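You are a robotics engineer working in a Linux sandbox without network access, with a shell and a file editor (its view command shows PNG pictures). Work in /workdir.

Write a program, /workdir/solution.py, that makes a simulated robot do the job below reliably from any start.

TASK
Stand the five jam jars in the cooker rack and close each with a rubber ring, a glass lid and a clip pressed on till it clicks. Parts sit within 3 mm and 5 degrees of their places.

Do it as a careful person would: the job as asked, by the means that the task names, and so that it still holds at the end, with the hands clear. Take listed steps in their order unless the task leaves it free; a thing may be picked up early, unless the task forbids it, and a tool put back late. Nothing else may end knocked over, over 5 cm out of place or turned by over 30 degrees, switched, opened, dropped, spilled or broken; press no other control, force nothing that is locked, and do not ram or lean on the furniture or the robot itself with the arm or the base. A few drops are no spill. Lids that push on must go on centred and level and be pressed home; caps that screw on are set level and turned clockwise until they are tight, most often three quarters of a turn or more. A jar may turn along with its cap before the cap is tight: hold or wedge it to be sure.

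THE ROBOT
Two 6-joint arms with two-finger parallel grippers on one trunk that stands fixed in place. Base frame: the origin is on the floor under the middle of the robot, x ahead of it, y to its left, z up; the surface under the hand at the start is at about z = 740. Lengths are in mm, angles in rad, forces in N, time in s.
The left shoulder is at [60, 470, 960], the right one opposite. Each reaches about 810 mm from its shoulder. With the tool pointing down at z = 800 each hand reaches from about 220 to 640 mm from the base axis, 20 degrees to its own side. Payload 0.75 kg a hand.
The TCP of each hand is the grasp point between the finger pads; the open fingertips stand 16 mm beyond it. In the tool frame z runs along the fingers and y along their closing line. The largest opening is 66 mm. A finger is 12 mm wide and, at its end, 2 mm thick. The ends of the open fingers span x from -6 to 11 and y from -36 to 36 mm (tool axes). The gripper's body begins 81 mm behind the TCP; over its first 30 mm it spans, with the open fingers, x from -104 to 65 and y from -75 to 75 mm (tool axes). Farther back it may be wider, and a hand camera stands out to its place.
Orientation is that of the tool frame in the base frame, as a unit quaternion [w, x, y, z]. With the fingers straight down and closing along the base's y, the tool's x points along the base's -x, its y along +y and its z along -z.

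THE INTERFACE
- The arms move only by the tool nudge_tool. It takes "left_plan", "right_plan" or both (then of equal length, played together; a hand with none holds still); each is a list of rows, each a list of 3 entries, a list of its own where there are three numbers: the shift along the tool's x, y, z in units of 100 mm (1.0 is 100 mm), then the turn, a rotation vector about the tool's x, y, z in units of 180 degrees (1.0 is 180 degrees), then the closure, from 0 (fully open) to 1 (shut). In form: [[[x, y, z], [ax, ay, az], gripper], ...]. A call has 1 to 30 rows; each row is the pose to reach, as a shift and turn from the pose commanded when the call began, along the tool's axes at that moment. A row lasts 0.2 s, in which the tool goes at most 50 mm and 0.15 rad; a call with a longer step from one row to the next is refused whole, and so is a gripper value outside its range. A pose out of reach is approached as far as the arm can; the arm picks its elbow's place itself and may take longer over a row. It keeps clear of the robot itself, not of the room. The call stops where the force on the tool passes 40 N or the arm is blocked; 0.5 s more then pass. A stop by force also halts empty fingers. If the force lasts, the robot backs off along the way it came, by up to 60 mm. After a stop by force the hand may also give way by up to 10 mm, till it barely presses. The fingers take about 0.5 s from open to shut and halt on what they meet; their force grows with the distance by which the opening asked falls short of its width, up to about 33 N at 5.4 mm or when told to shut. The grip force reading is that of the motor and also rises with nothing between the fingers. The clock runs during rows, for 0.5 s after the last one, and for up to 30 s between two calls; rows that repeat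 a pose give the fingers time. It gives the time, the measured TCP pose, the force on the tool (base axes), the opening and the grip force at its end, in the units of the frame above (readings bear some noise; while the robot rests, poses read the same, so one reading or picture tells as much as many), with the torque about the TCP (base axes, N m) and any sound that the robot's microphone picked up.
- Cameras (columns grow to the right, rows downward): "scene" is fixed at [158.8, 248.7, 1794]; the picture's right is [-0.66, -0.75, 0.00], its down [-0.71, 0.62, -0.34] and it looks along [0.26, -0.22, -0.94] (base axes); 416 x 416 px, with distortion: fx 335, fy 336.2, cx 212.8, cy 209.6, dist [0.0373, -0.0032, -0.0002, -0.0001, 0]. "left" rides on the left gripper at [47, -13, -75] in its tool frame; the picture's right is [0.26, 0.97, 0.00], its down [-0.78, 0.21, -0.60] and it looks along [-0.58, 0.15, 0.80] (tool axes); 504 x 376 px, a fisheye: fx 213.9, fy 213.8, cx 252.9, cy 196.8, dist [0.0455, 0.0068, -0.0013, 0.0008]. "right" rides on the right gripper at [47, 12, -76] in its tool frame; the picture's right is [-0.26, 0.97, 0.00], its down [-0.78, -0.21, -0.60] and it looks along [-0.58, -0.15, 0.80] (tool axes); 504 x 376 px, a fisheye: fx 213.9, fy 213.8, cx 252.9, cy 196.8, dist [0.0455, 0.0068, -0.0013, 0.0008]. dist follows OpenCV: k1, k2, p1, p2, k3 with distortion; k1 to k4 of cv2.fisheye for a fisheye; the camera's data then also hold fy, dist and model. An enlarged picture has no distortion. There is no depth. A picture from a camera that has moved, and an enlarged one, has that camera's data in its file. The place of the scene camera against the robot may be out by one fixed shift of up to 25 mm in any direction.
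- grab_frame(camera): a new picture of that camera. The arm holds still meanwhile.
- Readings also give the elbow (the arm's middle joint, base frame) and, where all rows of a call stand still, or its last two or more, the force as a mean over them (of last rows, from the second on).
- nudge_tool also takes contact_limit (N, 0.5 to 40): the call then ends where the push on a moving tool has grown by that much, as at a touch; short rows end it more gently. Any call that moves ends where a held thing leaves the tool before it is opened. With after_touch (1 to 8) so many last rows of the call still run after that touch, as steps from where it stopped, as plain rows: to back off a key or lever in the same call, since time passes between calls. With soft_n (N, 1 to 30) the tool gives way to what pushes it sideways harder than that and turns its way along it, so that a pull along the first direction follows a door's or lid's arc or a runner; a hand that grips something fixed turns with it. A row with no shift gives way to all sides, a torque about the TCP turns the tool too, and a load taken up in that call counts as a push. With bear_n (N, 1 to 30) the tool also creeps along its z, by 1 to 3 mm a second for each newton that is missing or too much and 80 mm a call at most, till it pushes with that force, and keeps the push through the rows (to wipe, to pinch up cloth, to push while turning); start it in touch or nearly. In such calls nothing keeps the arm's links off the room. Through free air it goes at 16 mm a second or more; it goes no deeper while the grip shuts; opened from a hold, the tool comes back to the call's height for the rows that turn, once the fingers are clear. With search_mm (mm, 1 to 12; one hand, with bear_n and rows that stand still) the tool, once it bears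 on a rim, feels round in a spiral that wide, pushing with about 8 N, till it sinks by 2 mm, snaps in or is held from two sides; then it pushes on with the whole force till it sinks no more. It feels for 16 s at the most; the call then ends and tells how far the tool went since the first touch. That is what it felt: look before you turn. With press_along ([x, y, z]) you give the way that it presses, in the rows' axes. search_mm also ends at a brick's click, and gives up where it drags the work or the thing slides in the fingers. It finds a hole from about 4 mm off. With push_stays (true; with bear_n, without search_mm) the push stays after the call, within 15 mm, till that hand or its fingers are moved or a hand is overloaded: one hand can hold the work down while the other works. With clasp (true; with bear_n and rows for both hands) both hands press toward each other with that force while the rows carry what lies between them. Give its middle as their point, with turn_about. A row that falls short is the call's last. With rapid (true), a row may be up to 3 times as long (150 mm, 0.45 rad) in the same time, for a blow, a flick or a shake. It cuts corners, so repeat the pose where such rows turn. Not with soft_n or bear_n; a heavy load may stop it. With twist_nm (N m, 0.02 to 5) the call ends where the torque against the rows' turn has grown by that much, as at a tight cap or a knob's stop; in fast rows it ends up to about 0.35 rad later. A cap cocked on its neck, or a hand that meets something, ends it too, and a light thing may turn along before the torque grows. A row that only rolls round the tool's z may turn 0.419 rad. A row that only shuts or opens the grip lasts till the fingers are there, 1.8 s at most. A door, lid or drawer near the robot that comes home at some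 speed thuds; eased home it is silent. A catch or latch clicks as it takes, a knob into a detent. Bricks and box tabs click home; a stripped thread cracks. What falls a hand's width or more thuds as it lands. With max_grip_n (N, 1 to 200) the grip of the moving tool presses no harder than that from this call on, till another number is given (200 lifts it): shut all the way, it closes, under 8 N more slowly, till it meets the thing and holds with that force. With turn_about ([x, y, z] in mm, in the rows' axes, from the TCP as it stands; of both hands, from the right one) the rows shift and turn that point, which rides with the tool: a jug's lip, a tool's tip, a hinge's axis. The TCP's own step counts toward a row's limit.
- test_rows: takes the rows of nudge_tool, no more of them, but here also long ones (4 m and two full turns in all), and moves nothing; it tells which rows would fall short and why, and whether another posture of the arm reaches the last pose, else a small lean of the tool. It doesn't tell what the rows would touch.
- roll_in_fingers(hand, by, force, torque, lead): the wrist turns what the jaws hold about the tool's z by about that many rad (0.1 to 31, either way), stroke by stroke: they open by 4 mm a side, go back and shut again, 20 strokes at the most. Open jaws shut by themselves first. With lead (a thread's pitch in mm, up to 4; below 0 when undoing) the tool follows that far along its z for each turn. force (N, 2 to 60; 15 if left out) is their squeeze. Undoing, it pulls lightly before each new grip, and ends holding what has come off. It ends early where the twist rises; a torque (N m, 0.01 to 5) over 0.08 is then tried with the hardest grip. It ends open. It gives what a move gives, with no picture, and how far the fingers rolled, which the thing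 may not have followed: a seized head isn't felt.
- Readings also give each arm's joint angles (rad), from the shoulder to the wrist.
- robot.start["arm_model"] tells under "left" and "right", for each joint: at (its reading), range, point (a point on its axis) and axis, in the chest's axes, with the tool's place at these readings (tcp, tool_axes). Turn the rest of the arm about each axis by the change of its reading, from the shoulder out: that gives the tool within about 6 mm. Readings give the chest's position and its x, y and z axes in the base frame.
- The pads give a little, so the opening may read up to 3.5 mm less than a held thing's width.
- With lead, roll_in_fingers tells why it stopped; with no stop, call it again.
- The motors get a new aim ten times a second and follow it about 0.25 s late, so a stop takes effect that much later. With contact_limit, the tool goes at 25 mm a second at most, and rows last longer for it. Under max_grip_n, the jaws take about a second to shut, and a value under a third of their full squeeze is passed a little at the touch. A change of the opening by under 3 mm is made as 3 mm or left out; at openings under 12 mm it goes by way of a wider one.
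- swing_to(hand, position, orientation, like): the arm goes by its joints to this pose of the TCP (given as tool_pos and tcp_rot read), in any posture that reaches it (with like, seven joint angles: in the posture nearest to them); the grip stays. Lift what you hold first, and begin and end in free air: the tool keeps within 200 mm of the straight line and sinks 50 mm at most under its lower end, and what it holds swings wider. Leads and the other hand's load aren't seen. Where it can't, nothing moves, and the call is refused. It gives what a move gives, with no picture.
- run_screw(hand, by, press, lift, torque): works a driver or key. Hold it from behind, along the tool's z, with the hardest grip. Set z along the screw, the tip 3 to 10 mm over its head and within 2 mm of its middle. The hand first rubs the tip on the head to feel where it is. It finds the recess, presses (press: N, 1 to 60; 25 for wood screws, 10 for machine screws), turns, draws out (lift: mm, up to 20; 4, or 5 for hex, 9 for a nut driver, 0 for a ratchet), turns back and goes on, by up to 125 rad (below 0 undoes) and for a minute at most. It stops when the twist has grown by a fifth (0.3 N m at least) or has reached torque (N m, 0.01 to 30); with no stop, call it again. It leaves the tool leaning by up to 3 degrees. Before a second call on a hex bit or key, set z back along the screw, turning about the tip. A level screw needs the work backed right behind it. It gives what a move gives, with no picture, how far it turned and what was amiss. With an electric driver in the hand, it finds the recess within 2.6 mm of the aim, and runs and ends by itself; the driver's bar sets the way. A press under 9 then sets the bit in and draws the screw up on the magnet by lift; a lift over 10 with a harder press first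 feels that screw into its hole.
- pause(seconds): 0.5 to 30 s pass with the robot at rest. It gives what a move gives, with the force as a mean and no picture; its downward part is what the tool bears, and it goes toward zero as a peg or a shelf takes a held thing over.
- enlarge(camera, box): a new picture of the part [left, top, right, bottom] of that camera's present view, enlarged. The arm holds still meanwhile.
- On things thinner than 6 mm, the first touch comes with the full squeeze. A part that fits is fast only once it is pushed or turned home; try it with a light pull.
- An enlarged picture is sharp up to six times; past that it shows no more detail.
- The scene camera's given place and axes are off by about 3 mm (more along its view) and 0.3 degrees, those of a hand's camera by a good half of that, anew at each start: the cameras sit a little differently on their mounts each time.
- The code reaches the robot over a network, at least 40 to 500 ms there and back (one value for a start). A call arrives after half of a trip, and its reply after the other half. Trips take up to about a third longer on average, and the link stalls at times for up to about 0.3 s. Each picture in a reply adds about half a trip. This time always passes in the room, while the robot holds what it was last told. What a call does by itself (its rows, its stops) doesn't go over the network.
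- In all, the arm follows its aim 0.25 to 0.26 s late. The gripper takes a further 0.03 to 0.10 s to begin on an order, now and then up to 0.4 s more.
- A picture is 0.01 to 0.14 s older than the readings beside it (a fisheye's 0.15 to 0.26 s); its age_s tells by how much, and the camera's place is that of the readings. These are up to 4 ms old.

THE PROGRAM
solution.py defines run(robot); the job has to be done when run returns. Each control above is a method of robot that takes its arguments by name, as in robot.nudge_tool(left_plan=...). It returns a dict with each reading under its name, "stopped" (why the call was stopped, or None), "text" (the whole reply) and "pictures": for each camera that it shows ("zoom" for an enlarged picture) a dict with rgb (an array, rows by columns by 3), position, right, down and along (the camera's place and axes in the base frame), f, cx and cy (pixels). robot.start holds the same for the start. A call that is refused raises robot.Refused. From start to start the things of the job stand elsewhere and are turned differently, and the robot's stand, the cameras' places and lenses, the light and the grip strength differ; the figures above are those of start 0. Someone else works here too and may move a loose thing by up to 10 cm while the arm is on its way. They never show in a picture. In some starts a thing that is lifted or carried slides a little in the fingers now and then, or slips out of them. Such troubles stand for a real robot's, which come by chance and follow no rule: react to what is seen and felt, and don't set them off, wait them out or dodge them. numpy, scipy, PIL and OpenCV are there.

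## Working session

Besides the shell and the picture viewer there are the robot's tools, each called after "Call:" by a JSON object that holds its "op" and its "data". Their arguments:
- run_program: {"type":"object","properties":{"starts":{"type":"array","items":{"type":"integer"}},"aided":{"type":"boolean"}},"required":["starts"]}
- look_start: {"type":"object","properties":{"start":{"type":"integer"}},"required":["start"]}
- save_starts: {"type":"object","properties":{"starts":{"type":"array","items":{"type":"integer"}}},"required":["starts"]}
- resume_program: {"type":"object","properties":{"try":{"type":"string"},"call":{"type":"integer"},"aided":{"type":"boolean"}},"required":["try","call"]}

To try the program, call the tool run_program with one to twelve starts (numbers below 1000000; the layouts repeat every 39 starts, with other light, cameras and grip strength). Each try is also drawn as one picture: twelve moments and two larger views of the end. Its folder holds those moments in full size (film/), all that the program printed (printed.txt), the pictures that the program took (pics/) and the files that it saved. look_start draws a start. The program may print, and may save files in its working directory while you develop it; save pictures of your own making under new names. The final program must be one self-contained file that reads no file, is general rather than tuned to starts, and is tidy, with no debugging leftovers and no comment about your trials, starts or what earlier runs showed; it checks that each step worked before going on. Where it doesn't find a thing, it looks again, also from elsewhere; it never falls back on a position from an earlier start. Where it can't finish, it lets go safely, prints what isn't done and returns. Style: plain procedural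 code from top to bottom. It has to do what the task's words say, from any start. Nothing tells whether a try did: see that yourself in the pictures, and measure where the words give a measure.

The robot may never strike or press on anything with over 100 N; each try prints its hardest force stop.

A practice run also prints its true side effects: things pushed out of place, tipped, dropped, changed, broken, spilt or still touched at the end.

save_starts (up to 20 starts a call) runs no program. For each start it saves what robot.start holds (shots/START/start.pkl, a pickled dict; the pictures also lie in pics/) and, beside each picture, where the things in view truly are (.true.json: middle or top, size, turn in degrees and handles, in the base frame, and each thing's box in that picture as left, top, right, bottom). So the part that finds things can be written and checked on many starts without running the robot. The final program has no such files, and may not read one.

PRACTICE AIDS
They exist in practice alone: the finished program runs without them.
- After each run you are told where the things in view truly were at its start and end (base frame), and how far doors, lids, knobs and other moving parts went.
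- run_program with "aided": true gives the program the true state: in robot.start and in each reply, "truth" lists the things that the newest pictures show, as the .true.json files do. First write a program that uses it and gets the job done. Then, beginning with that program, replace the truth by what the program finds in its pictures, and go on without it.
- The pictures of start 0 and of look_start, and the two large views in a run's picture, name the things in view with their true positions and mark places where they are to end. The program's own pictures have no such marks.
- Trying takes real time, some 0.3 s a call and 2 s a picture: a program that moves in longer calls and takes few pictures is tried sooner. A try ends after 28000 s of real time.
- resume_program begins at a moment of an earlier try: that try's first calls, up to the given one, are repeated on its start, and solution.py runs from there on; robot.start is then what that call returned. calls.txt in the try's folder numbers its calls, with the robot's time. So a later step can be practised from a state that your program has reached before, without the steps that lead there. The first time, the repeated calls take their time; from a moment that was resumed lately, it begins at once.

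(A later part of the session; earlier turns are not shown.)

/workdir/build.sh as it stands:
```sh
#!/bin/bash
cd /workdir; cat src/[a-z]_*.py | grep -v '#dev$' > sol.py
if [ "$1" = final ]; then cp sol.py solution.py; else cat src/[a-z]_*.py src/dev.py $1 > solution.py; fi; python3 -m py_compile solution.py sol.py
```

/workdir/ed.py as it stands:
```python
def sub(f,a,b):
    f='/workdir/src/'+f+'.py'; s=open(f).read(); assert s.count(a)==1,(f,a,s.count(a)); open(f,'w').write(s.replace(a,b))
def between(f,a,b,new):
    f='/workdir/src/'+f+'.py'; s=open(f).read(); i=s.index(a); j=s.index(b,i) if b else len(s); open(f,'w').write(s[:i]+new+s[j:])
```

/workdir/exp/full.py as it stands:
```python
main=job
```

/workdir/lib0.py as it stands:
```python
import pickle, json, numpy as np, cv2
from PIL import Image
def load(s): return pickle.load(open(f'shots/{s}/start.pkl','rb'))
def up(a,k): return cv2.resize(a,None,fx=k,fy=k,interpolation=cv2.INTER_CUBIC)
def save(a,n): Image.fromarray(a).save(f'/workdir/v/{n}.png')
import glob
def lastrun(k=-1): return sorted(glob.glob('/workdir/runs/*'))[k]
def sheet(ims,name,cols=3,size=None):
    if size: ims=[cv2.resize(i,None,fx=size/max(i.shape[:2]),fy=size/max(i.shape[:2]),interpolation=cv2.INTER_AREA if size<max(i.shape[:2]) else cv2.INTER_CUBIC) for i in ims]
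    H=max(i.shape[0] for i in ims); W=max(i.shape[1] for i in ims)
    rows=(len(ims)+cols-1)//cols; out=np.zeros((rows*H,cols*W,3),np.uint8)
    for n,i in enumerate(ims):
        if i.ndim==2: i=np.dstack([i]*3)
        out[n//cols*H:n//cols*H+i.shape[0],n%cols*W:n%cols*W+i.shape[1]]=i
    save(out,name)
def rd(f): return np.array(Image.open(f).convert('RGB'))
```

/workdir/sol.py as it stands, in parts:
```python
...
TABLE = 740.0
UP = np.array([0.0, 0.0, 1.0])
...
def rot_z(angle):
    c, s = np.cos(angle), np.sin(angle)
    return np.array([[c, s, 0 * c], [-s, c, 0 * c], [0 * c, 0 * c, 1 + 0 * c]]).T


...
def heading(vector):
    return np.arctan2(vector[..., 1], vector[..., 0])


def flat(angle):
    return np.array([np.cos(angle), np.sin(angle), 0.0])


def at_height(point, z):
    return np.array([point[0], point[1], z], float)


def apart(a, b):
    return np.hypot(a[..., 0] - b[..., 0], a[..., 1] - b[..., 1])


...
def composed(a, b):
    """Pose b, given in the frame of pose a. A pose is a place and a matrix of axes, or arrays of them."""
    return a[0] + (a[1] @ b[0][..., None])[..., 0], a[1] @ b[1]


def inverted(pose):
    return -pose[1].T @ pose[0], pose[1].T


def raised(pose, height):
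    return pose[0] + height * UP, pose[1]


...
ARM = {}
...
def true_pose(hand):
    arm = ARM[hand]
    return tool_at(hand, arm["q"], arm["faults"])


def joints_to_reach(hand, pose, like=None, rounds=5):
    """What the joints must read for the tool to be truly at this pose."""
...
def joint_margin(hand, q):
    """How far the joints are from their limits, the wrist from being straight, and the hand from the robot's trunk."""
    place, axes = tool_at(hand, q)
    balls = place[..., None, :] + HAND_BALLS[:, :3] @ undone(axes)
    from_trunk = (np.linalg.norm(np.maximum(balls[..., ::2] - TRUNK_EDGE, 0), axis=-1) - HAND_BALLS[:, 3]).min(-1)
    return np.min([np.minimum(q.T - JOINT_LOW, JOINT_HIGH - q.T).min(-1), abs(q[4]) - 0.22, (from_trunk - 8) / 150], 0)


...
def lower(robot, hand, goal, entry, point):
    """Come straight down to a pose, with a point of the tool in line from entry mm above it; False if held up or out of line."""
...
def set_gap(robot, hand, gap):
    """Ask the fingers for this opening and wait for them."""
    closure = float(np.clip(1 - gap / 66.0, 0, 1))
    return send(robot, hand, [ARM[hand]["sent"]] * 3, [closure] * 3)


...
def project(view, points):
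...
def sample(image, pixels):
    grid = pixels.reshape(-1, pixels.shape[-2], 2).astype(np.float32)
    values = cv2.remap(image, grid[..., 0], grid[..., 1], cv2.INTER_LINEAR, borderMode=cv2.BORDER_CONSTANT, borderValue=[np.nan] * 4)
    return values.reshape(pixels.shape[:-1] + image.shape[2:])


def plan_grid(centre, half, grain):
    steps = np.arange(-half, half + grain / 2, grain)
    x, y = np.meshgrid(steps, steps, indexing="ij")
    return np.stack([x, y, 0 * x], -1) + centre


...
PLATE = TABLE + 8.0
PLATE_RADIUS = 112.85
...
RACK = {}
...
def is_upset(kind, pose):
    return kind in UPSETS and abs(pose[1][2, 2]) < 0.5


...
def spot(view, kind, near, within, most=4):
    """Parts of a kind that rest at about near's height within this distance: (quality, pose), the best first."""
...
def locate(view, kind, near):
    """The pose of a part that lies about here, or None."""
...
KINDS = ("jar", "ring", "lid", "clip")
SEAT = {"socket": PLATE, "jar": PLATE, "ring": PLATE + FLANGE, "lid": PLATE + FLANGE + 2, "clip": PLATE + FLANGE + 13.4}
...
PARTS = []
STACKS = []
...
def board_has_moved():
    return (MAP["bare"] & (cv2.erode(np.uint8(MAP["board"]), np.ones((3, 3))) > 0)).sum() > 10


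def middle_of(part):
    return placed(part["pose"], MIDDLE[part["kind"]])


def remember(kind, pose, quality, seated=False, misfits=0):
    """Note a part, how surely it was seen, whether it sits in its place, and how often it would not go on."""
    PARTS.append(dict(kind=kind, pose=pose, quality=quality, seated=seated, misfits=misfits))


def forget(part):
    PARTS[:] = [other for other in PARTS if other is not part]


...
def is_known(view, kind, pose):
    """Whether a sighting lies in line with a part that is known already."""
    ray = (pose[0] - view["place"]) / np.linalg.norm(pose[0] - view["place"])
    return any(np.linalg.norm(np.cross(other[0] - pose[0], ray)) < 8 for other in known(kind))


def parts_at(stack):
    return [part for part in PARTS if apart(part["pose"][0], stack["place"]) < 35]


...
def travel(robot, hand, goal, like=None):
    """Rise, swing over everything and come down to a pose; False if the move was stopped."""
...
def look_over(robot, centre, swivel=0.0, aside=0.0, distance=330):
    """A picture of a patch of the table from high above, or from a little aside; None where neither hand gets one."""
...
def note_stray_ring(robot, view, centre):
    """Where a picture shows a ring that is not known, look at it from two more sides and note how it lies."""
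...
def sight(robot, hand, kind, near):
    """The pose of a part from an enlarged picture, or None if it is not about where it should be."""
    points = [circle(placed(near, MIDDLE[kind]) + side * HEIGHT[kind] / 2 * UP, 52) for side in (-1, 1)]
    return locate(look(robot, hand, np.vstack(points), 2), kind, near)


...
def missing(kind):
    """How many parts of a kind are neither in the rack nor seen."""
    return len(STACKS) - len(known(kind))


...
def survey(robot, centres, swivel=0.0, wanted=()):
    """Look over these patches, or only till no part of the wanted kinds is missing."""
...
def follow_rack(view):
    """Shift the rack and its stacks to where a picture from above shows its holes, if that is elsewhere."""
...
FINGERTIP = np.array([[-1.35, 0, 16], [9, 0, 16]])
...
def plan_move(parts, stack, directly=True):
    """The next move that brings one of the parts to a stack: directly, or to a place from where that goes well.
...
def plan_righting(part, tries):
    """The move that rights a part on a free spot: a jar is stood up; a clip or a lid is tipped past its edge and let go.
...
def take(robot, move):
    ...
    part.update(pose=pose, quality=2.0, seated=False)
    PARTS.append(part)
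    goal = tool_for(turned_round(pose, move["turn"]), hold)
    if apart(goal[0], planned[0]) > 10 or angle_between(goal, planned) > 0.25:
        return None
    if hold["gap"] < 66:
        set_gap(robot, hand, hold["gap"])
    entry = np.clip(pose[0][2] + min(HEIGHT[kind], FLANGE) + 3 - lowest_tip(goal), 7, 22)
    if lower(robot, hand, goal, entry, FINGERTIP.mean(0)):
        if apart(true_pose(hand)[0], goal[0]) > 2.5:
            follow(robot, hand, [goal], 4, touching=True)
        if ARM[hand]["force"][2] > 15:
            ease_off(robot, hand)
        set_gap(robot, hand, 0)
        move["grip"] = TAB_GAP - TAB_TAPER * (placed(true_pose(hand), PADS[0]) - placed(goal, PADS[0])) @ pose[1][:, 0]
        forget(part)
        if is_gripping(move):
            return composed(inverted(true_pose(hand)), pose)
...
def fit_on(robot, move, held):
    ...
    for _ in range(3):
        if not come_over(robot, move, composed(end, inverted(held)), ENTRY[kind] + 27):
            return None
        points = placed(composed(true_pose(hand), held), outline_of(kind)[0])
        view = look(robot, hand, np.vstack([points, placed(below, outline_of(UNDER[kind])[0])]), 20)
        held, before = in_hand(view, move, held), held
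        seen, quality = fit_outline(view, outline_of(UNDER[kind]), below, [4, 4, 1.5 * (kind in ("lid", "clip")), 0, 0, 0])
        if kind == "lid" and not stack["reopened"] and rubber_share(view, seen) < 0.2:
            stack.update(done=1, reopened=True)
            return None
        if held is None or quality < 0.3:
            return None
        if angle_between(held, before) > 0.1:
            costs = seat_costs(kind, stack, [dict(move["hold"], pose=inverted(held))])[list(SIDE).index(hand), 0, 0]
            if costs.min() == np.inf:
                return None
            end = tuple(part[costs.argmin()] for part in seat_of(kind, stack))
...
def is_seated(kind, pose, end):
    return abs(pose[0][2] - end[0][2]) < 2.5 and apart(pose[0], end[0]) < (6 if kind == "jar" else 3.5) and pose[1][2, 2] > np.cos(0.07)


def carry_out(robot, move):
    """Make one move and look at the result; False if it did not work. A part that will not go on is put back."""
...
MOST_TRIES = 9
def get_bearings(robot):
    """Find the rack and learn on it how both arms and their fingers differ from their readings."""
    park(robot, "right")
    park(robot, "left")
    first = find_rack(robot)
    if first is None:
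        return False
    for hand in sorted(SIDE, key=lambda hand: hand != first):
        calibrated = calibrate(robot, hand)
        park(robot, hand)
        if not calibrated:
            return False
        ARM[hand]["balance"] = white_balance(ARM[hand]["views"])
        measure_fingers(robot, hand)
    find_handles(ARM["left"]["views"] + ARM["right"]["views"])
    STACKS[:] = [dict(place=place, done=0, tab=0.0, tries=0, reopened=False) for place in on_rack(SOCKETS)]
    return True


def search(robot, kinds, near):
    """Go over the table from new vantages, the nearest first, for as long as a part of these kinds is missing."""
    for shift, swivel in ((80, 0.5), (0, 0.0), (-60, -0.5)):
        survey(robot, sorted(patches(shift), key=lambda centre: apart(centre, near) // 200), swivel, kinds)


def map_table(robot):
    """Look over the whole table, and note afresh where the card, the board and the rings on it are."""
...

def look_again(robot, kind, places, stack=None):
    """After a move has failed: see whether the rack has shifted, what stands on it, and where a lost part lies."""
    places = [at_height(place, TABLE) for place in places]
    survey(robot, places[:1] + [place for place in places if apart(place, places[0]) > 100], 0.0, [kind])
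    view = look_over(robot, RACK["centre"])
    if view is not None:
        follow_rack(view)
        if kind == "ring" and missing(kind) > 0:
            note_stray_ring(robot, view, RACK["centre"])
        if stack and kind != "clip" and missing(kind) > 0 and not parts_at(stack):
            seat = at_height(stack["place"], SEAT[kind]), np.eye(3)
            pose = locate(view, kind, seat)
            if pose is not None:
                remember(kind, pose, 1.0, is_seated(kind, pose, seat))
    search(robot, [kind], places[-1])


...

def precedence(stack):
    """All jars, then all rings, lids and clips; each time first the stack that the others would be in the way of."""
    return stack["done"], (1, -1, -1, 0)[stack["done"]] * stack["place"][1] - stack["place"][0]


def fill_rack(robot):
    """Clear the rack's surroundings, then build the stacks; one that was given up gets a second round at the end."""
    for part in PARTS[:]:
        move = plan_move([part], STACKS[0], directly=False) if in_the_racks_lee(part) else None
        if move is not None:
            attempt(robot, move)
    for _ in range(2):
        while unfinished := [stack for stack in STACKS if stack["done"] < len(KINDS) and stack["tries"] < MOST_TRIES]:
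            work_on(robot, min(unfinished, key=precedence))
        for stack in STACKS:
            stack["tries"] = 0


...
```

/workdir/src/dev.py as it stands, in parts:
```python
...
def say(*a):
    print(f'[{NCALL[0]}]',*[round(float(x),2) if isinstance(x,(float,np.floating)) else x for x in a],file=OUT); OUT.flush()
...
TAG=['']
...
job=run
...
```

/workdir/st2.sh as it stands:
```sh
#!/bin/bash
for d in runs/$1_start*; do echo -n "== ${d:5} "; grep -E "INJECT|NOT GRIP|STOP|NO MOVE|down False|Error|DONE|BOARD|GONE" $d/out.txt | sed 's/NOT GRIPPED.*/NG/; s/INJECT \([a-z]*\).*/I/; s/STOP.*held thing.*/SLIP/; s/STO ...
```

```bash
cd /workdir && cat > p2.py <<'EOF'
from ed import *
sub('d_world','ray)) < 8 for other','ray)) < 15 for other')
between('f_job','def look_again','def precedence','''def look_into_rack(robot, kind):
    """See whether the rack has shifted, and whether a missing part is on a stack or between them; glass shows only from close by."""
    view = look_over(robot, RACK["centre"])
    if view is None:
        return
    follow_rack(view)
    if kind == "ring" and missing(kind) > 0:
        note_stray_ring(robot, view, RACK["centre"])
    for stack in STACKS:
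        if kind != "clip" and missing(kind) > 0 and stack["done"] == KINDS.index(kind) and not parts_at(stack):
            seat = at_height(stack["place"], SEAT[kind]), np.eye(3)
            pose = locate(view, kind, seat)
            if pose is not None:
                remember(kind, pose, 1.0, is_seated(kind, pose, seat))
    for swivel in (0.0, 0.9, -0.9) if kind in ("lid", "clip") else ():
        view = look_over(robot, RACK["centre"], swivel, distance=230) if missing(kind) > 0 else None
        for _, near in spot(view, kind, RACK["centre"], PLATE_RADIUS) if view else ():
            pose = sight(robot, view["hand"], kind, near) if missing(kind) > 0 and not is_known(view, kind, near) else None
            if pose is not None:
                remember(kind, pose, 1.0)


def look_again(robot, kind, places):
    """After a move has failed: look at these places and the rack, and then farther afield for a part that is lost."""
    TAG[0] = "again"  #dev
    places = [at_height(place, TABLE) for place in places]
    survey(robot, places[:1] + [place for place in places if apart(place, places[0]) > 100], 0.0, [kind])
    look_into_rack(robot, kind)
    search(robot, [kind], places[-1])


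def seek_afresh(robot, kind, parts, place):
    for part in parts:
        forget(part)
    look_again(robot, kind, [part["pose"][0] for part in parts] or [place])


def attempt(robot, move):
    if not carry_out(robot, move):
        look_again(robot, move["kind"], [move["part"]["pose"][0], true_pose(move["hand"])[0]])


def is_wrong_way_up(part):
    """A lid on its back looks much as it should, but will not go on."""
    return part["misfits"] >= 3 if part["kind"] == "lid" else is_upset(part["kind"], part["pose"])


def next_move(parts, stack, directly=True):
    """A move that rights one of the parts or, if there is none or it keeps failing, one that brings a part toward a stack."""
    upright = [part for part in parts if not is_wrong_way_up(part)]
    move = plan_move(upright, stack, directly) if upright else None
    if move is not None and stack["tries"] > 3:
        return move
    return next(filter(None, (plan_righting(part, stack["tries"]) for part in parts if is_wrong_way_up(part))), move)


def parts_about(kind, place, within):
    return [part for part in PARTS if part["kind"] == kind and apart(part["pose"][0], place) < within and abs(part["pose"][0][2] - place[2]) < 28]


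def move_out(robot, stack, kind, place, within):
    """Lay aside the parts of a kind that are about a place in the rack; False if one stays there."""
    for _ in range(3):
        move = next_move(parts_about(kind, place, within), stack, directly=False)
        if move is not None:
            attempt(robot, move)
    return not parts_about(kind, place, within)


def take_down(robot, stack):
    """Lay the parts of a stack aside, from the top; False if one of them stays."""
    stack["reopened"] += 1
    for kind in KINDS[stack["done"] - 1::-1]:
        stack.update(done=stack["done"] - 1, tries=0)
        remember(kind, (at_height(stack["place"], SEAT[kind]), rot_z(stack["tab"])), 2.0)
        if not move_out(robot, stack, kind, at_height(stack["place"], SEAT[kind]), 12):
            return False
    return True


def dig_out(robot, kind):
    """Get a part out from between the stacks by taking them down, the nearest first, till it can be reached."""
    bottom = RACK["centre"] + 22 * UP, PLATE_RADIUS + 10
    while sunk := parts_about(kind, *bottom):
        standing = [stack for stack in STACKS if 0 < stack["done"] < len(KINDS) and stack["reopened"] < 2]
        stack = min(standing, key=lambda stack: apart(stack["place"], middle_of(sunk[0])), default=None)
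        say("DIG", kind, sunk[0]["pose"][0], stack)  #dev
        if stack is None or not take_down(robot, stack):
            return
        seek_afresh(robot, kind, sunk, RACK["centre"])
        move_out(robot, stack, kind, *bottom)


def work_on(robot, stack):
    """Take one step toward the next part of a stack; one that lies astray in the rack is used first."""
    kind = KINDS[stack["done"]]
    here = [part for part in parts_at(stack) if part["kind"] == kind]
    for part in here:
        if part["seated"]:
            forget(part)
            stack.update(done=stack["done"] + 1, tries=0, place=at_height(part["pose"][0], PLATE) if kind != "clip" else stack["place"])
            if kind == "ring":
                stack["tab"] = heading(part["pose"][1][:, 0])
            return
    stack["tries"] += 1
    if board_has_moved():
        say("BOARD MOVED")  #dev
        return map_table(robot)
    parts = here or [part for part in PARTS if part["kind"] == kind]
    strays = [part for part in parts if not part["seated"] and apart(part["pose"][0], RACK["centre"]) < PLATE_RADIUS + 10]
    move = next_move(strays, stack)
    if strays and stack["tries"] < 5 and (move is None or stack["tries"] == 4):
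        stack["tries"] = 4
        return dig_out(robot, kind)
    move = move or next_move(parts, stack)
    if move is not None:
        return attempt(robot, move)
    say("NO MOVE", kind, [part["pose"][0] for part in parts])  #dev
    seek_afresh(robot, kind, parts, stack["place"])
    stack["tries"] += MOST_TRIES // 2 if any(part["kind"] == kind for part in PARTS) else MOST_TRIES


''')
sub('f_job','reopened=False)','reopened=0)')
sub('f_job','stack.update(done=1, reopened=True)','stack.update(done=1, reopened=1)')
sub('f_job','''    if lower(robot, hand, goal, entry, FINGERTIP.mean(0)):
''','''    if lower(robot, hand, goal, entry, FINGERTIP.mean(0)) or (hold["pinch"] is not None and np.linalg.norm(true_pose(hand)[0] - goal[0]) < 9):
''')
EOF
python3 p2.py && ./build.sh exp/full.py && sed -i 's/INJECT|NOT GRIP/DIG|INJECT|NOT GRIP/; s/s\/NOT GRIPPED/s\/DIG \\([a-z]*\\).*\/DIG-\\1\/; s\/NOT GRIPPED/' st2.sh && cat st2.sh
```

```text
#!/bin/bash
for d in runs/$1_start*; do echo -n "== ${d:5} "; grep -E "DIG|INJECT|NOT GRIP|STOP|NO MOVE|down False|Error|DONE|BOARD|GONE" $d/out.txt | sed 's/DIG \([a-z]*\).*/DIG-\1/; s/NOT GRIPPED.*/NG/; s/INJECT \([a-z]*\).*/I/; s/STOP.*held thing.*/SLIP/; s/STOP.*force.*/FORCE/; s/down False.*/DF/; s/NO MOVE \([a-z]*\).*/NM-\1/; s/^\[\([0-9]*\)\] /\1:/' | tr '\n' ' ' | cut -c1-700; echo; done
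```

```bash
cd /workdir && cat > p3.py <<'EOF'
from ed import *
between('f_job','def work_on','    stack["tries"] += 1','''def work_on(robot, stack):
    """Take one step toward the next part of a stack; one that lies astray in the rack is used first."""
    kind = KINDS[stack["done"]]
''')
sub('f_job','''    parts = here or [part for part in PARTS if part["kind"] == kind]
''','''    parts = [part for part in parts_at(stack) if part["kind"] == kind] or [part for part in PARTS if part["kind"] == kind]
''')
sub('f_job','''def parts_about(kind''','''def count_seated():
    """Enter in the stacks the parts that were seen to sit in their places."""
    for stack in STACKS:
        for part in parts_at(stack):
            if part["seated"] and KINDS.index(part["kind"]) == stack["done"]:
                forget(part)
                stack.update(done=stack["done"] + 1, tries=0)
                if part["kind"] != "clip":
                    stack["place"] = at_height(part["pose"][0], PLATE)
                if part["kind"] == "ring":
                    stack["tab"] = heading(part["pose"][1][:, 0])


def parts_about(kind''')
sub('f_job','''        move_out(robot, stack, kind, *bottom)
''','''        move_out(robot, stack, kind, *bottom)
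        count_seated()
''')
sub('f_job','''            work_on(robot, min(unfinished, key=precedence))
''','''            work_on(robot, min(unfinished, key=precedence))
            count_seated()
''')
sub('f_job','''            if pose is not None:
                remember(kind, pose, 1.0, is_seated''','''            if pose is not None and pose[0][2] > SEAT[kind] - 4 and not is_upset(kind, pose):
                remember(kind, pose, 1.0, is_seated''')
sub('f_job','''if not part["seated"] and apart(part["pose"][0], RACK["centre"]) < PLATE_RADIUS + 10]''','''if apart(part["pose"][0], RACK["centre"]) < PLATE_RADIUS + 10]''')
EOF
python3 p3.py && cat > exp/rackdrop.py <<'EOF'
# test of the recovery: parts are let go over the rack
CAP[0]=2400
RNG=np.random.default_rng(); PLAN={}; PENDING=[None]
_carry=carry_out; _fit=fit_on
def carry_out(robot,move):
    k=move['kind']; PLAN[k][0]+=bool(move['stack']) and not any(s['tries']>1 for s in STACKS); PENDING[0]=move['stack'] and PLAN[k][0] in PLAN[k][1]
    if PENDING[0]: PLAN[k][1].discard(PLAN[k][0])
    r=_carry(robot,move); PENDING[0]=None; return r
def fit_on(robot,move,held):
    if not PENDING[0]: return _fit(robot,move,held)
    hand=move['hand']; goal=composed(move['end'],inverted(held))
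    for _ in range(30):
        to=RACK['centre']+RNG.uniform(*WHERE[move['kind']])*flat(RNG.uniform(0,7)); g=(goal[0]+at_height(to-move['end'][0],0),goal[1]); g=raised(g,RNG.uniform(50,80))
        if joint_margin(hand,joints_to_reach(hand,g))>0.03 and min(apart(to,s['place']) for s in STACKS)>28: break
    travel(robot,hand,g); say('INJECT',to); set_gap(robot,hand,ARM[hand]['gap']+9); set_gap(robot,hand,0); return None
def fill_rack(robot):
    for _ in range(2):
        while unfinished := [stack for stack in STACKS if stack["done"] < UPTO and stack["tries"] < MOST_TRIES]:
            work_on(robot, min(unfinished, key=precedence)); count_seated()
        for stack in STACKS: stack["tries"] = 0
def main(robot):
    for k,n in DROPS.items(): PLAN[k]=[0,set(RNG.choice(np.arange(1,6),n,replace=False))]
    job(robot)
DROPS=dict(jar=0,ring=2,lid=1,clip=0); UPTO=3; WHERE=dict(jar=(0,90),ring=(10,95),lid=(0,45),clip=(0,90))
EOF
./build.sh exp/rackdrop.py && sed -n '/^def work_on/,/^def precedence/p' sol.py
```

```text
def work_on(robot, stack):
    """Take one step toward the next part of a stack; one that lies astray in the rack is used first."""
    kind = KINDS[stack["done"]]
    stack["tries"] += 1
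    if board_has_moved():
        return map_table(robot)
    parts = [part for part in parts_at(stack) if part["kind"] == kind] or [part for part in PARTS if part["kind"] == kind]
    strays = [part for part in parts if apart(part["pose"][0], RACK["centre"]) < PLATE_RADIUS + 10]
    move = next_move(strays, stack)
    if strays and stack["tries"] < 5 and (move is None or stack["tries"] == 4):
        stack["tries"] = 4
        return dig_out(robot, kind)
    move = move or next_move(parts, stack)
    if move is not None:
        return attempt(robot, move)
    seek_afresh(robot, kind, parts, stack["place"])
    stack["tries"] += MOST_TRIES // 2 if any(part["kind"] == kind for part in PARTS) else MOST_TRIES


def precedence(stack):
```

```bash
cd /workdir && cat > p4.py <<'EOF'
from ed import *
between('f_job','def count_seated','def parts_about','''def count_seated(stack):
    """Enter in a stack the next part, if it was seen to sit there."""
    kind = KINDS[stack["done"]]
    for part in parts_at(stack):
        if part["seated"] and part["kind"] == kind:
            forget(part)
            stack.update(done=stack["done"] + 1, tries=0, place=at_height(part["pose"][0], PLATE) if kind != "clip" else stack["place"])
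            if kind == "ring":
                stack["tab"] = heading(part["pose"][1][:, 0])
            return True
    return False


''')
sub('f_job','''        move_out(robot, stack, kind, *bottom)
        count_seated()
''','''        move_out(robot, stack, kind, *bottom)
''')
sub('f_job','''    stack["reopened"] += 1
''','''    count_seated(stack)
    stack["reopened"] += 1
''')
sub('f_job','''            count_seated()
''','')
sub('f_job','''    kind = KINDS[stack["done"]]
    stack["tries"] += 1
''','''    if count_seated(stack):
        return
    kind = KINDS[stack["done"]]
    stack["tries"] += 1
''')
sub('f_job','''if apart(part["pose"][0], RACK["centre"]) < PLATE_RADIUS + 10]''','''if not part["seated"] and apart(part["pose"][0], RACK["centre"]) < PLATE_RADIUS + 10]''')
EOF
python3 p4.py && sed -i 's/; count_seated()//' exp/rackdrop.py && ./build.sh exp/rackdrop.py
```

```text
(no output)
```

Call:
{"op": "run_program", "data": {"starts": [160,161,162,163,164,165], "aided": true}}

```text
start 160: the program ran to its end; ended at 1935 s after 1424 calls; force stops 0; side effects: none; picture: runs/040_start160/film.png
truly, at the start (base frame, mm): cooker rack middle [421.0, -34.0, 761.0], turned -91.0 degrees; jam jar middle [532.0, 322.0, 773.0], turned -83.0 degrees; rubber ring middle [547.0, -236.0, 761.0], turned -78.0 degrees; glass lid middle [337.0, -213.0, 745.0], turned -17.0 degrees; jam jar middle [377.0, 153.0, 773.0], turned 150.0 degrees; rubber ring middle [535.0, -318.0, 761.0], turned -133.0 degrees; glass lid middle [340.0, -374.0, 745.0], turned 145.0 degrees; jam jar middle [707.0, 208.0, 773.0], turned -93.0 degrees; rubber ring middle [522.0, -405.0, 761.0], turned -93.0 degrees; glass lid middle [244.0, -325.0,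 745.0], turned 100.0 degrees; jam jar middle [446.0, 311.0, 773.0], turned 64.0 degrees; rubber ring middle [463.0, -269.0, 761.0], turned -58.0 degrees; glass lid middle [231.0, -50.0, 745.0], turned -28.0 degrees; jam jar middle [648.0, 327.0, 773.0], turned -87.0 degrees; rubber ring middle [450.0, -350.0, 761.0], turned -113.0 degrees; glass lid middle [254.0, -176.0, 745.0], turned -9.0 degrees
truly, at the end (base frame, mm): cooker rack middle [422.0, -34.0, 761.0], turned -91.0 degrees; jam jar middle [362.0, -79.0, 781.0], turned -144.0 degrees; rubber ring middle [448.0, -108.0, 809.0], turned 43.0 degrees; glass lid middle [359.0, 9.0, 816.0], turned -56.0 degrees; jam jar middle [501.0, -34.0, 781.0], turned 34.0 degrees; glass lid middle [447.0, 38.0, 816.0], turned -6.0 degrees; jam jar middle [360.0, 10.0, 781.0], turned -100.0 degrees; rubber ring middle [364.0, -83.0, 809.0], turned -159.0 degrees; glass lid middle [445.0, -106.0, 816.0], turned -34.0 degrees; jam jar middle [448.0, 38.0, 781.0], turned -24.0 degrees; rubber ring middle [355.0, 10.0, 809.0], turned -91.0 degrees; glass lid middle [362.0, -80.0, 816.0], turned 121.0 degrees; jam jar middle [446.0, -105.0, 781.0], turned -163.0 degrees; rubber ring middle [497.0, -34.0, 809.0], turned -87.0 degrees; glass lid middle [501.0, -33.0, 816.0], turned -84.0 degrees; jar clip middle [425.0, 410.0, 747.0], turned 56.0 degrees
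Not done: the place near x 495, y -48 lacks its clip.
Not done: the place near x 445, y 26 lacks its clip.
Not done: the place near x 356, y 2 lacks its clip.
Not done: the place near x 354, y -87 lacks its clip.
Not done: the place near x 435, y -118 lacks its clip.

start 161: the program ran to its end; ended at 3197 s after 1873 calls; force stops 0; side effects: none; picture: runs/040_start161/film.png
truly, at the start (base frame, mm): cooker rack middle [492.0, -68.0, 761.0], turned -94.0 degrees; jam jar middle [526.0, 172.0, 773.0], turned 116.0 degrees; rubber ring middle [594.0, -294.0, 761.0], turned -70.0 degrees; glass lid middle [428.0, -264.0, 745.0], turned -90.0 degrees; jam jar middle [698.0, 369.0, 773.0], turned -19.0 degrees; rubber ring middle [594.0, -377.0, 761.0], turned -125.0 degrees; glass lid middle [306.0, -128.0, 745.0], turned 84.0 degrees; jam jar middle [689.0, 156.0, 773.0], turned 17.0 degrees; rubber ring middle [593.0, -465.0, 761.0], turned -85.0 degrees; glass lid middle [412.0, -454.0, 745.0], turned 58.0 degrees; jam jar middle [386.0, 336.0, 773.0], turned 22.0 degrees; rubber ring middle [515.0, -338.0, 761.0], turned -50.0 degrees; glass lid middle [323.0, -273.0, 745.0], turned -101.0 degrees; jam jar middle [560.0, 296.0, 773.0], turned 77.0 degrees; rubber ring middle [514.0, -421.0, 761.0], turned -105.0 degrees; glass lid middle [407.0, -363.0, 745.0], turned -74.0 degrees
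truly, at the end (base frame, mm): cooker rack middle [493.0, -68.0, 761.0], turned -94.0 degrees; jam jar middle [511.0, -141.0, 781.0], turned 41.0 degrees; rubber ring middle [576.0, -72.0, 809.0], turned 90.0 degrees; glass lid middle [437.0, -18.0, 816.0], turned 40.0 degrees; jam jar middle [429.0, -111.0, 781.0], turned -63.0 degrees; glass lid middle [430.0, -111.0, 816.0], turned 96.0 degrees; jam jar middle [436.0, -19.0, 781.0], turned 39.0 degrees; rubber ring middle [510.0, -144.0, 809.0], turned -31.0 degrees; glass lid middle [511.0, -141.0, 816.0], turned -167.0 degrees; jam jar middle [523.0, 1.0, 781.0], turned 112.0 degrees; glass lid middle [524.0, 0.0, 816.0], turned 36.0 degrees; jam jar middle [571.0, -72.0, 781.0], turned 44.0 degrees; rubber ring middle [433.0, -20.0, 809.0], turned -75.0 degrees; glass lid middle [476.0, -57.0, 753.0], turned 76.0 degrees; jar clip middle [318.0, 237.0, 747.0], turned 58.0 degrees; jar clip middle [363.0, 144.0, 747.0], turned 78.0 degrees
Not done: the place near x 565, y -54 lacks its lid, clip.
Not done: the place near x 517, y 18 lacks its clip.
Not done: the place near x 430, y -1 lacks its clip.
Not done: the place near x 424, y -94 lacks its clip.
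Not done: the place near x 505, y -123 lacks its clip.

start 162: the program ran to its end; ended at 1956 s after 1412 calls; force stops 0; side effects: none; picture: runs/040_start162/film.png
truly, at the start (base frame, mm): cooker rack middle [467.0, 19.0, 761.0], turned -89.0 degrees; jam jar middle [480.0, 485.0, 773.0], turned -49.0 degrees; rubber ring middle [605.0, -162.0, 761.0], turned -68.0 degrees; glass lid middle [317.0, -168.0, 745.0], turned -137.0 degrees; jam jar middle [751.0, 328.0, 773.0], turned 145.0 degrees; rubber ring middle [609.0, -244.0, 761.0], turned -123.0 degrees; glass lid middle [430.0, -230.0, 745.0], turned -112.0 degrees; jam jar middle [555.0, 235.0, 773.0], turned 65.0 degrees; rubber ring middle [612.0, -333.0, 761.0], turned -83.0 degrees; glass lid middle [390.0, -327.0, 745.0], turned -131.0 degrees; jam jar middle [322.0, 236.0, 773.0], turned 9.0 degrees; rubber ring middle [528.0, -210.0, 761.0], turned -48.0 degrees; glass lid middle [310.0, -1.0, 745.0], turned 179.0 degrees; jam jar middle [444.0, 232.0, 773.0], turned 167.0 degrees; rubber ring middle [531.0, -292.0, 761.0], turned -103.0 degrees; glass lid middle [288.0, -338.0, 745.0], turned -141.0 degrees
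truly, at the end (base frame, mm): cooker rack middle [467.0, 19.0, 761.0], turned -89.0 degrees; jam jar middle [544.0, 18.0, 781.0], turned 138.0 degrees; glass lid middle [544.0, 18.0, 816.0], turned 103.0 degrees; jam jar middle [404.0, 64.0, 781.0], turned 145.0 degrees; rubber ring middle [490.0, -58.0, 809.0], turned -22.0 degrees; glass lid middle [404.0, 64.0, 816.0], turned -21.0 degrees; jam jar middle [492.0, -56.0, 781.0], turned -25.0 degrees; glass lid middle [492.0, 91.0, 816.0], turned 154.0 degrees; jam jar middle [492.0, 90.0, 781.0], turned -51.0 degrees; rubber ring middle [404.0, -32.0, 809.0], turned -52.0 degrees; glass lid middle [477.0, 20.0, 753.0], turned 72.0 degrees; jam jar middle [407.0, -29.0, 781.0], turned 107.0 degrees; rubber ring middle [491.0, 94.0, 809.0], turned 11.0 degrees; glass lid middle [492.0, -55.0, 816.0], turned 86.0 degrees; jar clip middle [597.0, 414.0, 747.0], turned 31.0 degrees; jar clip middle [403.0, 361.0, 747.0], turned -167.0 degrees
Not done: the place near x 534, y 21 lacks its clip.
Not done: the place near x 477, y 90 lacks its clip.
Not done: the place near x 391, y 59 lacks its clip.
Not done: the place near x 401, y -34 lacks its lid, clip.
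Not done: the place near x 487, y -54 lacks its clip.

start 163: the program ran to its end; ended at 1959 s after 1211 calls; force stops 0; side effects: none; picture: runs/040_start163/film.png
truly, at the start (base frame, mm): cooker rack middle [484.0, 69.0, 761.0], turned -91.0 degrees; jam jar middle [487.0, 504.0, 773.0], turned -136.0 degrees; rubber ring middle [590.0, -124.0, 761.0], turned -70.0 degrees; glass lid middle [352.0, -337.0, 745.0], turned 89.0 degrees; jam jar middle [579.0, 509.0, 773.0], turned -7.0 degrees; rubber ring middle [590.0, -207.0, 761.0], turned -125.0 degrees; glass lid middle [407.0, -181.0, 745.0], turned 5.0 degrees; jam jar middle [519.0, 273.0, 773.0], turned -53.0 degrees; rubber ring middle [589.0, -295.0, 761.0], turned -85.0 degrees; glass lid middle [428.0, -286.0, 745.0], turned -90.0 degrees; jam jar middle [378.0, 371.0, 773.0], turned 74.0 degrees; rubber ring middle [512.0, -168.0, 761.0], turned -50.0 degrees; glass lid middle [319.0, -111.0, 745.0], turned 104.0 degrees; jam jar middle [786.0, 411.0, 773.0], turned -175.0 degrees; rubber ring middle [510.0, -250.0, 761.0], turned -105.0 degrees; glass lid middle [316.0, -241.0, 745.0], turned -41.0 degrees
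truly, at the end (base frame, mm): cooker rack middle [485.0, 69.0, 761.0], turned -91.0 degrees; jam jar middle [424.0, 23.0, 781.0], turned -43.0 degrees; glass lid middle [423.0, 23.0, 816.0], turned -1.0 degrees; jam jar middle [560.0, 65.0, 781.0], turned -38.0 degrees; rubber ring middle [512.0, -7.0, 809.0], turned -147.0 degrees; glass lid middle [560.0, 64.0, 816.0], turned 110.0 degrees; jam jar middle [509.0, -3.0, 781.0], turned -23.0 degrees; rubber ring middle [419.0, 24.0, 809.0], turned 72.0 degrees; glass lid middle [510.0, -3.0, 816.0], turned 165.0 degrees; jam jar middle [511.0, 141.0, 781.0], turned 148.0 degrees; rubber ring middle [422.0, 113.0, 809.0], turned -34.0 degrees; glass lid middle [510.0, 142.0, 816.0], turned 150.0 degrees; jam jar middle [424.0, 117.0, 781.0], turned -119.0 degrees; rubber ring middle [557.0, 62.0, 809.0], turned -45.0 degrees; glass lid middle [425.0, 117.0, 816.0], turned -131.0 degrees; jar clip middle [414.0, 288.0, 747.0], turned -163.0 degrees
Not done: the place near x 564, y 62 lacks its clip.
Not done: the place near x 514, y 139 lacks its clip.
Not done: the place near x 429, y 112 lacks its clip.
Not done: the place near x 428, y 18 lacks its clip.
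Not done: the place near x 516, y -6 lacks its clip.

start 164: the program ran to its end; ended at 3845 s after 2135 calls; force stops 0; side effects: none; picture: runs/040_start164/film.png
truly, at the start (base frame, mm): cooker rack middle [543.0, -19.0, 761.0], turned -96.0 degrees; jam jar middle [770.0, 285.0, 773.0], turned -126.0 degrees; rubber ring middle [647.0, -231.0, 761.0], turned -71.0 degrees; glass lid middle [352.0, -22.0, 745.0], turned 11.0 degrees; jam jar middle [535.0, 171.0, 773.0], turned -47.0 degrees; rubber ring middle [647.0, -314.0, 761.0], turned -126.0 degrees; glass lid middle [473.0, -234.0, 745.0], turned 111.0 degrees; jam jar middle [670.0, 210.0, 773.0], turned -92.0 degrees; rubber ring middle [645.0, -402.0, 761.0], turned -86.0 degrees; glass lid middle [464.0, -358.0, 745.0], turned -89.0 degrees; jam jar middle [637.0, 312.0, 773.0], turned 171.0 degrees; rubber ring middle [569.0, -275.0, 761.0], turned -51.0 degrees; glass lid middle [371.0, -283.0, 745.0], turned -41.0 degrees; jam jar middle [313.0, 66.0, 773.0], turned -53.0 degrees; rubber ring middle [567.0, -357.0, 761.0], turned -106.0 degrees; glass lid middle [373.0, -421.0, 745.0], turned -130.0 degrees
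truly, at the end (base frame, mm): cooker rack middle [546.0, -19.0, 761.0], turned -96.0 degrees; jam jar middle [579.0, 48.0, 781.0], turned -111.0 degrees; rubber ring middle [479.0, -59.0, 809.0], turned -76.0 degrees; glass lid middle [545.0, -18.0, 753.0], turned 67.0 degrees; jam jar middle [564.0, -93.0, 781.0], turned -51.0 degrees; rubber ring middle [579.0, 51.0, 809.0], turned -163.0 degrees; glass lid middle [494.0, 32.0, 816.0], turned 36.0 degrees; jam jar middle [483.0, -57.0, 781.0], turned -119.0 degrees; rubber ring middle [620.0, -82.0, 749.0], turned -51.0 degrees; glass lid middle [580.0, 47.0, 816.0], turned -162.0 degrees; jam jar middle [621.0, -29.0, 781.0], turned -156.0 degrees; rubber ring middle [490.0, 32.0, 809.0], turned -103.0 degrees; glass lid middle [622.0, -29.0, 816.0], turned 80.0 degrees; jam jar middle [493.0, 31.0, 781.0], turned -155.0 degrees; rubber ring middle [618.0, -31.0, 809.0], turned -74.0 degrees; glass lid middle [483.0, -58.0, 816.0], turned 48.0 degrees
Not done: the place near x 636, y -32 lacks its clip.
Not done: the place near x 597, y 45 lacks its clip.
Not done: the place near x 511, y 33 lacks its clip.
Not done: the place near x 496, y -55 lacks its clip.
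Not done: the place near x 577, y -95 lacks its ring, lid, clip.

start 165: the program ran to its end; ended at 1877 s after 1204 calls; force stops 0; side effects: none; picture: runs/040_start165/film.png
truly, at the start (base frame, mm): cooker rack middle [473.0, 123.0, 761.0], turned -89.0 degrees; jam jar middle [298.0, 482.0, 773.0], turned -42.0 degrees; rubber ring middle [605.0, -88.0, 761.0], turned -72.0 degrees; glass lid middle [306.0, 86.0, 745.0], turned -27.0 degrees; jam jar middle [600.0, 374.0, 773.0], turned -87.0 degrees; rubber ring middle [603.0, -170.0, 761.0], turned -127.0 degrees; glass lid middle [404.0, -85.0, 745.0], turned 95.0 degrees; jam jar middle [362.0, 391.0, 773.0], turned 18.0 degrees; rubber ring middle [599.0, -259.0, 761.0], turned -87.0 degrees; glass lid middle [429.0, -268.0, 745.0], turned -102.0 degrees; jam jar middle [408.0, 484.0, 773.0], turned 131.0 degrees; rubber ring middle [526.0, -129.0, 761.0], turned -52.0 degrees; glass lid middle [316.0, -66.0, 745.0], turned 3.0 degrees; jam jar middle [442.0, 326.0, 773.0], turned -88.0 degrees; rubber ring middle [522.0, -211.0, 761.0], turned -107.0 degrees; glass lid middle [338.0, -284.0, 745.0], turned 93.0 degrees
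truly, at the end (base frame, mm): cooker rack middle [473.0, 123.0, 761.0], turned -89.0 degrees; jam jar middle [413.0, 167.0, 781.0], turned -74.0 degrees; rubber ring middle [410.0, 167.0, 809.0], turned -81.0 degrees; glass lid middle [596.0, 47.0, 745.0], turned 11.0 degrees; jam jar middle [496.0, 48.0, 781.0], turned -83.0 degrees; rubber ring middle [409.0, 74.0, 809.0], turned -36.0 degrees; glass lid middle [495.0, 48.0, 816.0], turned 147.0 degrees; jam jar middle [498.0, 194.0, 781.0], turned -101.0 degrees; rubber ring middle [493.0, 45.0, 809.0], turned -29.0 degrees; glass lid middle [414.0, 167.0, 816.0], turned 167.0 degrees; jam jar middle [410.0, 78.0, 781.0], turned 136.0 degrees; rubber ring middle [551.0, 128.0, 809.0], turned -170.0 degrees; glass lid middle [498.0, 193.0, 816.0], turned 47.0 degrees; jam jar middle [551.0, 124.0, 781.0], turned -111.0 degrees; rubber ring middle [498.0, 197.0, 809.0], turned -168.0 degrees; glass lid middle [411.0, 78.0, 816.0], turned -13.0 degrees
Not done: the place near x 537, y 133 lacks its clip.
Not done: the place near x 480, y 201 lacks its clip.
Not done: the place near x 397, y 171 lacks its clip.
Not done: the place near x 400, y 81 lacks its clip.
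Not done: the place near x 485, y 56 lacks its clip.
```

```bash
cd /workdir && ./st2.sh 040
```

```text
== 040_start160 317:I 347:NG 364:NG 380:DIG-ring 554:I 574:DIG-ring 652:DIG-ring 978:I 1002:NG 1016:NG 1022:DIG-lid 1240:DF 1251:DF 1262:DF 1423:DONE [3, 3, 3, 3, 3] 

== 040_start161 172:SLIP 396:I 434:NG 450:DIG-ring 641:I 729:I 761:NG 767:DIG-lid 824:DIG-lid 1210:RING GONE 1240:NM-ring 1252:DIG-lid 1645:SLIP 1850:NM-lid 1861:NM-lid 1873:DONE [2, 3, 3, 3, 3] 

== 040_start162 296:I 443:I 564:I 918:NM-lid 1163:NM-lid 1411:DONE [3, 3, 3, 2, 3] 

== 040_start163 252:NG 401:DF 432:I 454:DIG-ring 492:DIG-ring 554:DIG-ring 627:I 675:DIG-ring 711:DIG-ring 746:DIG-ring 798:SLIP 827:SLIP 1023:SLIP 1211:DONE [3, 3, 3, 3, 3] 

== 040_start164 292:NG 308:BOARD MOVED 418:I 438:DIG-ring 506:DIG-ring 545:DIG-ring 595:NG 621:NG 637:DIG-ring 786:DF 1005:SLIP 1005:DF 1096:I 1114:DIG-lid 1170:DIG-lid 1601:DF 1611:DF 1621:DF 1645:DIG-lid 1704:DIG-lid 1822:DIG-lid 1906:DIG-lid 1919:NG 1935:NM-ring 1972:DIG-lid 2027:DF 2037:DF 2047:DF 2119:DIG-ring 2119:NM-ring 2134:DONE [3, 3, 3, 3, 1] 

== 040_start165 406:I 428:DIG-ring 466:DIG-ring 602:I 811:I 834:DIG-lid 1048:DF 1058:DF 1068:DF 1202:DONE [3, 3, 3, 3, 3] 
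```

```bash
cd /workdir && cat > lm.sh <<'EOF'
#!/bin/bash
# lm.sh 040_start165 from to : compact log
awk -v a=$2 -v b=$3 '{n=substr($1,2)+0} n>=a && n<=b' runs/$1/out.txt | grep -vE "rack seen|  cover|under |^\[[0-9]*\] +held|TEXT" | sed -E 's/ +/ /g; s/\[ /[/g; s/DIG (.*) \{.place.: array\((.*)\), .done.: ([0-9]).*/DIG \1 stack \2 done \3/' | cut -c1-${4:-125}
EOF
chmod +x lm.sh; ./lm.sh 040_start165 811 1204
```

```text
[811] INJECT [433.8 156.3 748. ]
[813] PUT FAILED 0.0
[827] sight lid 0.0 [-0.1 0.3 -3.5] deg [0. 0. 0.]
[827] sight lid 0.0 [0.5 -0.9 -6.6] deg [-10.6 -1.9 0.1]
[827] sight lid 0.0 [-2.9 3.3 -2.3] deg [0. 0. 0.]
[834] sight lid 0.67 [-0.5 0.6 1.2] deg [0. 0. 0.]
[834] DIG lid [464.2 146.6 749.2] stack [478.7, 201.3, 748. ] done 3
[834] MOVE lid left 20 66 3.24 [478.7 201.3 810. ] -> [330. -40. 740.] relay
[838] sight lid 0.9 [0.3 -0. 0.6] deg [0. 0. 61.1]
[844] grip lid 54.7 miss [-0.5 0.3 -0.3] F [0.1 -0.4 2.5] 12.88
[856] sight lid 0.89 [1. -2.3 0.2] deg [0. 0. 0.]
[856] MOVE ring left 0 32 7.33 [478.7 201.3 808. ] -> [470. 380. 740.] relay
[861] sight ring 1.02 [0.7 0.5 1.1] deg [0. 0. 0.]
[867] grip ring 12.2 miss [-0.2 0.5 -0.3] F [-0.4 0.5 2. ] 12.74
[881] sight ring 1.01 [3.6 -0.7 0.5] deg [0. 0. 0.]
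[881] MOVE jar left 20 66 3.37 [478.7 201.3 748. ] -> [310. 40. 740.] relay
[886] sight jar 0.8 [-0.7 0.9 0. ] deg [0. 0. 0.]
[892] grip jar 54.7 miss [0.1 0.7 -0.2] F [0.6 -0.6 3.5] 12.59
[906] sight jar 0.85 [0.4 -0.7 -0.6] deg [0. 0. 60.]
[913] sight lid 0.0 [0.1 0.1 -3.5] deg [0. 0. 0.]
[913] sight lid 0.0 [0.7 -1.4 -7.1] deg [-11.4 -2.3 0.1]
[913] sight lid 0.0 [-2.7 3. -2.3] deg [0. 0. 0.]
[920] sight lid 0.68 [-0.3 0.6 1.5] deg [0. 0. 0.]
[920] MOVE lid left 8 66 21.73 [464. 146.6 749.5] -> [470. 300. 740.] relay
[924] sight lid 0.64 [0.2 0.2 -0.1] deg [0. 0. 0.]
[932] grip lid 54.7 miss [0.1 0.9 -0.2] F [-0.9 0.8 3.9] 12.83
[944] sight lid 0.75 [0.5 -0.2 1.9] deg [0. 0. 0.]
[944] MOVE jar left 20 66 0.18 [310.4 39.3 739.4] -> [478.7 201.3 748. ] seat
[949] sight jar 0.85 [-0.1 0.1 0.2] deg [0. 0. 60.]
[955] grip jar 54.7 miss [1.2 -0.2 0.2] F [-0.5 1.5 4.3] 12.73
[968] down True miss [0.9 -1. 2. ] F [-0.9 0.7 4.6] 54.7
[971] sight jar 0.77 [1. -1. -0.3] deg [0. 0. 60.]
[971] MOVE ring left 0 32 2.14 [473.6 379.3 740.5] -> [479.2 202.3 808. ] seat
[976] sight ring 1.01 [0.5 0.1 0. ] deg [0. 0. 0.]
[984] grip ring 12.3 miss [-0.5 -0. 2.3] F [-4.1 0.7 9.5] 12.71
[996] down True miss [1.2 -0.6 1.9] F [-0.2 0.5 5. ] 12.2
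[1000] sight ring 1.01 [1. -0.6 0.3] deg [0. 0. 0.]
[1000] MOVE lid left 20 66 0.12 [331. -42.3 740.2] -> [480.4 201.7 810. ] seat
[1005] sight lid 0.9 [-0. 0. 0.3] deg [0. 0. 0.]
[1011] grip lid 54.6 miss [2. -3.4 1.8] F [-1.4 2.6 1.2] 12.91
[1021] down True miss [-0.2 -0.1 1.9] F [-0.7 0.6 3.5] 54.6
[1024] sight lid 0.92 [-0.3 -0. 0.1] deg [0. 0. 60.]
[1024] MOVE lid left 20 66 0.87 [470.5 299.8 741.9] -> [394.1 169.1 810. ] seat
[1029] sight lid 0.76 [0.1 0.9 -0. ] deg [0. 0. 120.]
[1036] grip lid 54.7 miss [2.2 0.5 1.1] F [3.3 -0.7 -0.6] 13.17
[1048] down False miss [2.3 -2.4 6.9] F [-2.1 2.2 10.9] 54.7
[1058] down False miss [2.2 -1.8 6.7] F [-0.2 1.1 6.9] 54.7
[1068] down False miss [3. -2.2 6.7] F [-0.7 2.2 10. ] 54.7
[1069] PUT FAILED 54.7
[1083] sight lid 0.75 [5.3 -1.5 -0.1] deg [0. 0. 120.]
[1087] MOVE lid right 53 66 3.63 [437.3 -262.1 740. ] -> [394.1 169.1 810. ] seat
[1093] sight lid 0.81 [1.5 -0.1 0.3] deg [0. 0. 0.]
[1099] grip lid 54.7 miss [2.1 0.6 0.1] F [-3.2 -0.6 3.2] 12.05
[1113] down True miss [0.7 0.4 1.1] F [-2. -6.6 3.4] 54.7
[1116] sight lid 0.87 [0. 0.6 0.6] deg [-0. -0. -90.]
[1116] MOVE lid left -40 66 0.37 [475.8 299.2 741.7] -> [450. 380. 782.] relay
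[1123] sight lid 0.69 [-0.2 -0.6 -0. ] deg [0. 0. 0.]
[1128] grip lid 54.6 miss [1. -0.5 -0.3] F [-4.7 0.7 2.1] 13.24
[1130] SWING REFUSED [0.1 0.3 2.6 -0.2 -1. 0.1]
[1131] SWING REFUSED [0.1 0.3 2.6 -0.2 -1. 0.1]
[1142] sight lid 0.51 [-26.7 13.7 -41.8] deg [0. 0. 0.]
[1149] MOVE lid left 20 66 0.43 [423.9 394.4 740. ] -> [489.2 58.9 810. ] seat
[1153] sight lid 0.8 [0.2 -0.4 0.5] deg [0. 0. 0.]
[1158] grip lid 54.7 miss [1.9 -0.6 0.1] F [-0.7 0.3 2.9] 12.06
[1169] down True miss [0. -0.2 1. ] F [-0.6 1.4 3. ] 54.7
[1172] sight lid 0.72 [0. -0.1 0. ] deg [0. 0. 0.]
[1172] MOVE lid right 32 66 0.65 [347.6 -282.9 740. ] -> [398.2 80.5 810. ] seat
[1179] sight lid 0.87 [0.1 -0.1 0.2] deg [0. 0. 0.]
[1184] grip lid 54.7 miss [-0.2 0.2 -0.9] F [-2.9 -1.1 1.9] 12.99
[1196] down True miss [1.1 0.7 1.1] F [0.5 1. 3.3] 54.7
[1199] sight lid 0.79 [0.9 0.4 0.4] deg [0. 0. 0.]
[1202] kept end
[1202] real 1593.05 cpu 116.02
[1202] DONE [3, 3, 3, 3, 3]
```

```bash
cd /workdir && ./lm.sh 040_start165 740 811; cat > t71.py <<'EOF'
# plan crops of a place over time: t71.py 040_start165 x y z from to half
import sys,pickle
from sol import *
from lib0 import *
d=sys.argv[1]; x,y,z,a,b,h=map(float,sys.argv[2:8]); ims=[]
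for v in pickle.load(open(f'runs/{d}/views.pkl','rb')):
    if a<=v['call']<=b:
        px=project(v,plan_grid(np.array([x,y,z]),h,h/90)[::-1,::-1]); H,W=v['rgb'].shape[:2]; m=px[90,90]
        if 0<m[0]<W and 0<m[1]<H: ims.append(cv2.putText(np.uint8(np.nan_to_num(sample(np.float32(v['rgb']),px))).copy(),str(v['call']),(3,16),0,.55,(255,255,0),2))
print(len(ims)); sheet(ims[::1+len(ims)//36],'a',6)
EOF
OMP_NUM_THREADS=1 timeout 200 python3 t71.py 040_start165 537 133 815 740 1204 60
```

```text
[745] sight lid 0.86 [0.5 0.1 0.2] deg [0. 0. 0.]
[750] grip lid 54.5 miss [1. -1.5 1.8] F [-2. 4.5 1.8] 12.48
[763] down True miss [0. 0.3 0.8] F [-0.3 0.1 3.3] 54.5
[766] sight lid 0.93 [-0.5 0.2 0.2] deg [0. 0. 0.]
[766] MOVE lid left 20 66 0.39 [294.6 83.8 740. ] -> [535.7 133.1 810. ] seat
[771] sight lid 0.91 [0.1 -0.5 0.3] deg [0. 0. 0.]
[778] grip lid 54.6 miss [0.3 -0.1 0.8] F [-1.4 2.9 2.3] 12.74
[788] down True miss [1.2 -1. 3. ] F [-1.3 1.1 2.7] 54.6
[791] sight lid 0.79 [0.6 -0.1 0.1] deg [0. 0. -75.]
[791] MOVE lid left 32 66 0.8 [401.3 -81.5 740. ] -> [394.1 169.1 810. ] seat
[796] sight lid 0.82 [0.7 0.3 0.2] deg [0. 0. 0.]
[804] grip lid 54.6 miss [1.5 -1.5 1.2] F [-1.2 1.7 1.1] 12.24
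[811] INJECT [433.8 156.3 748. ]
24
```

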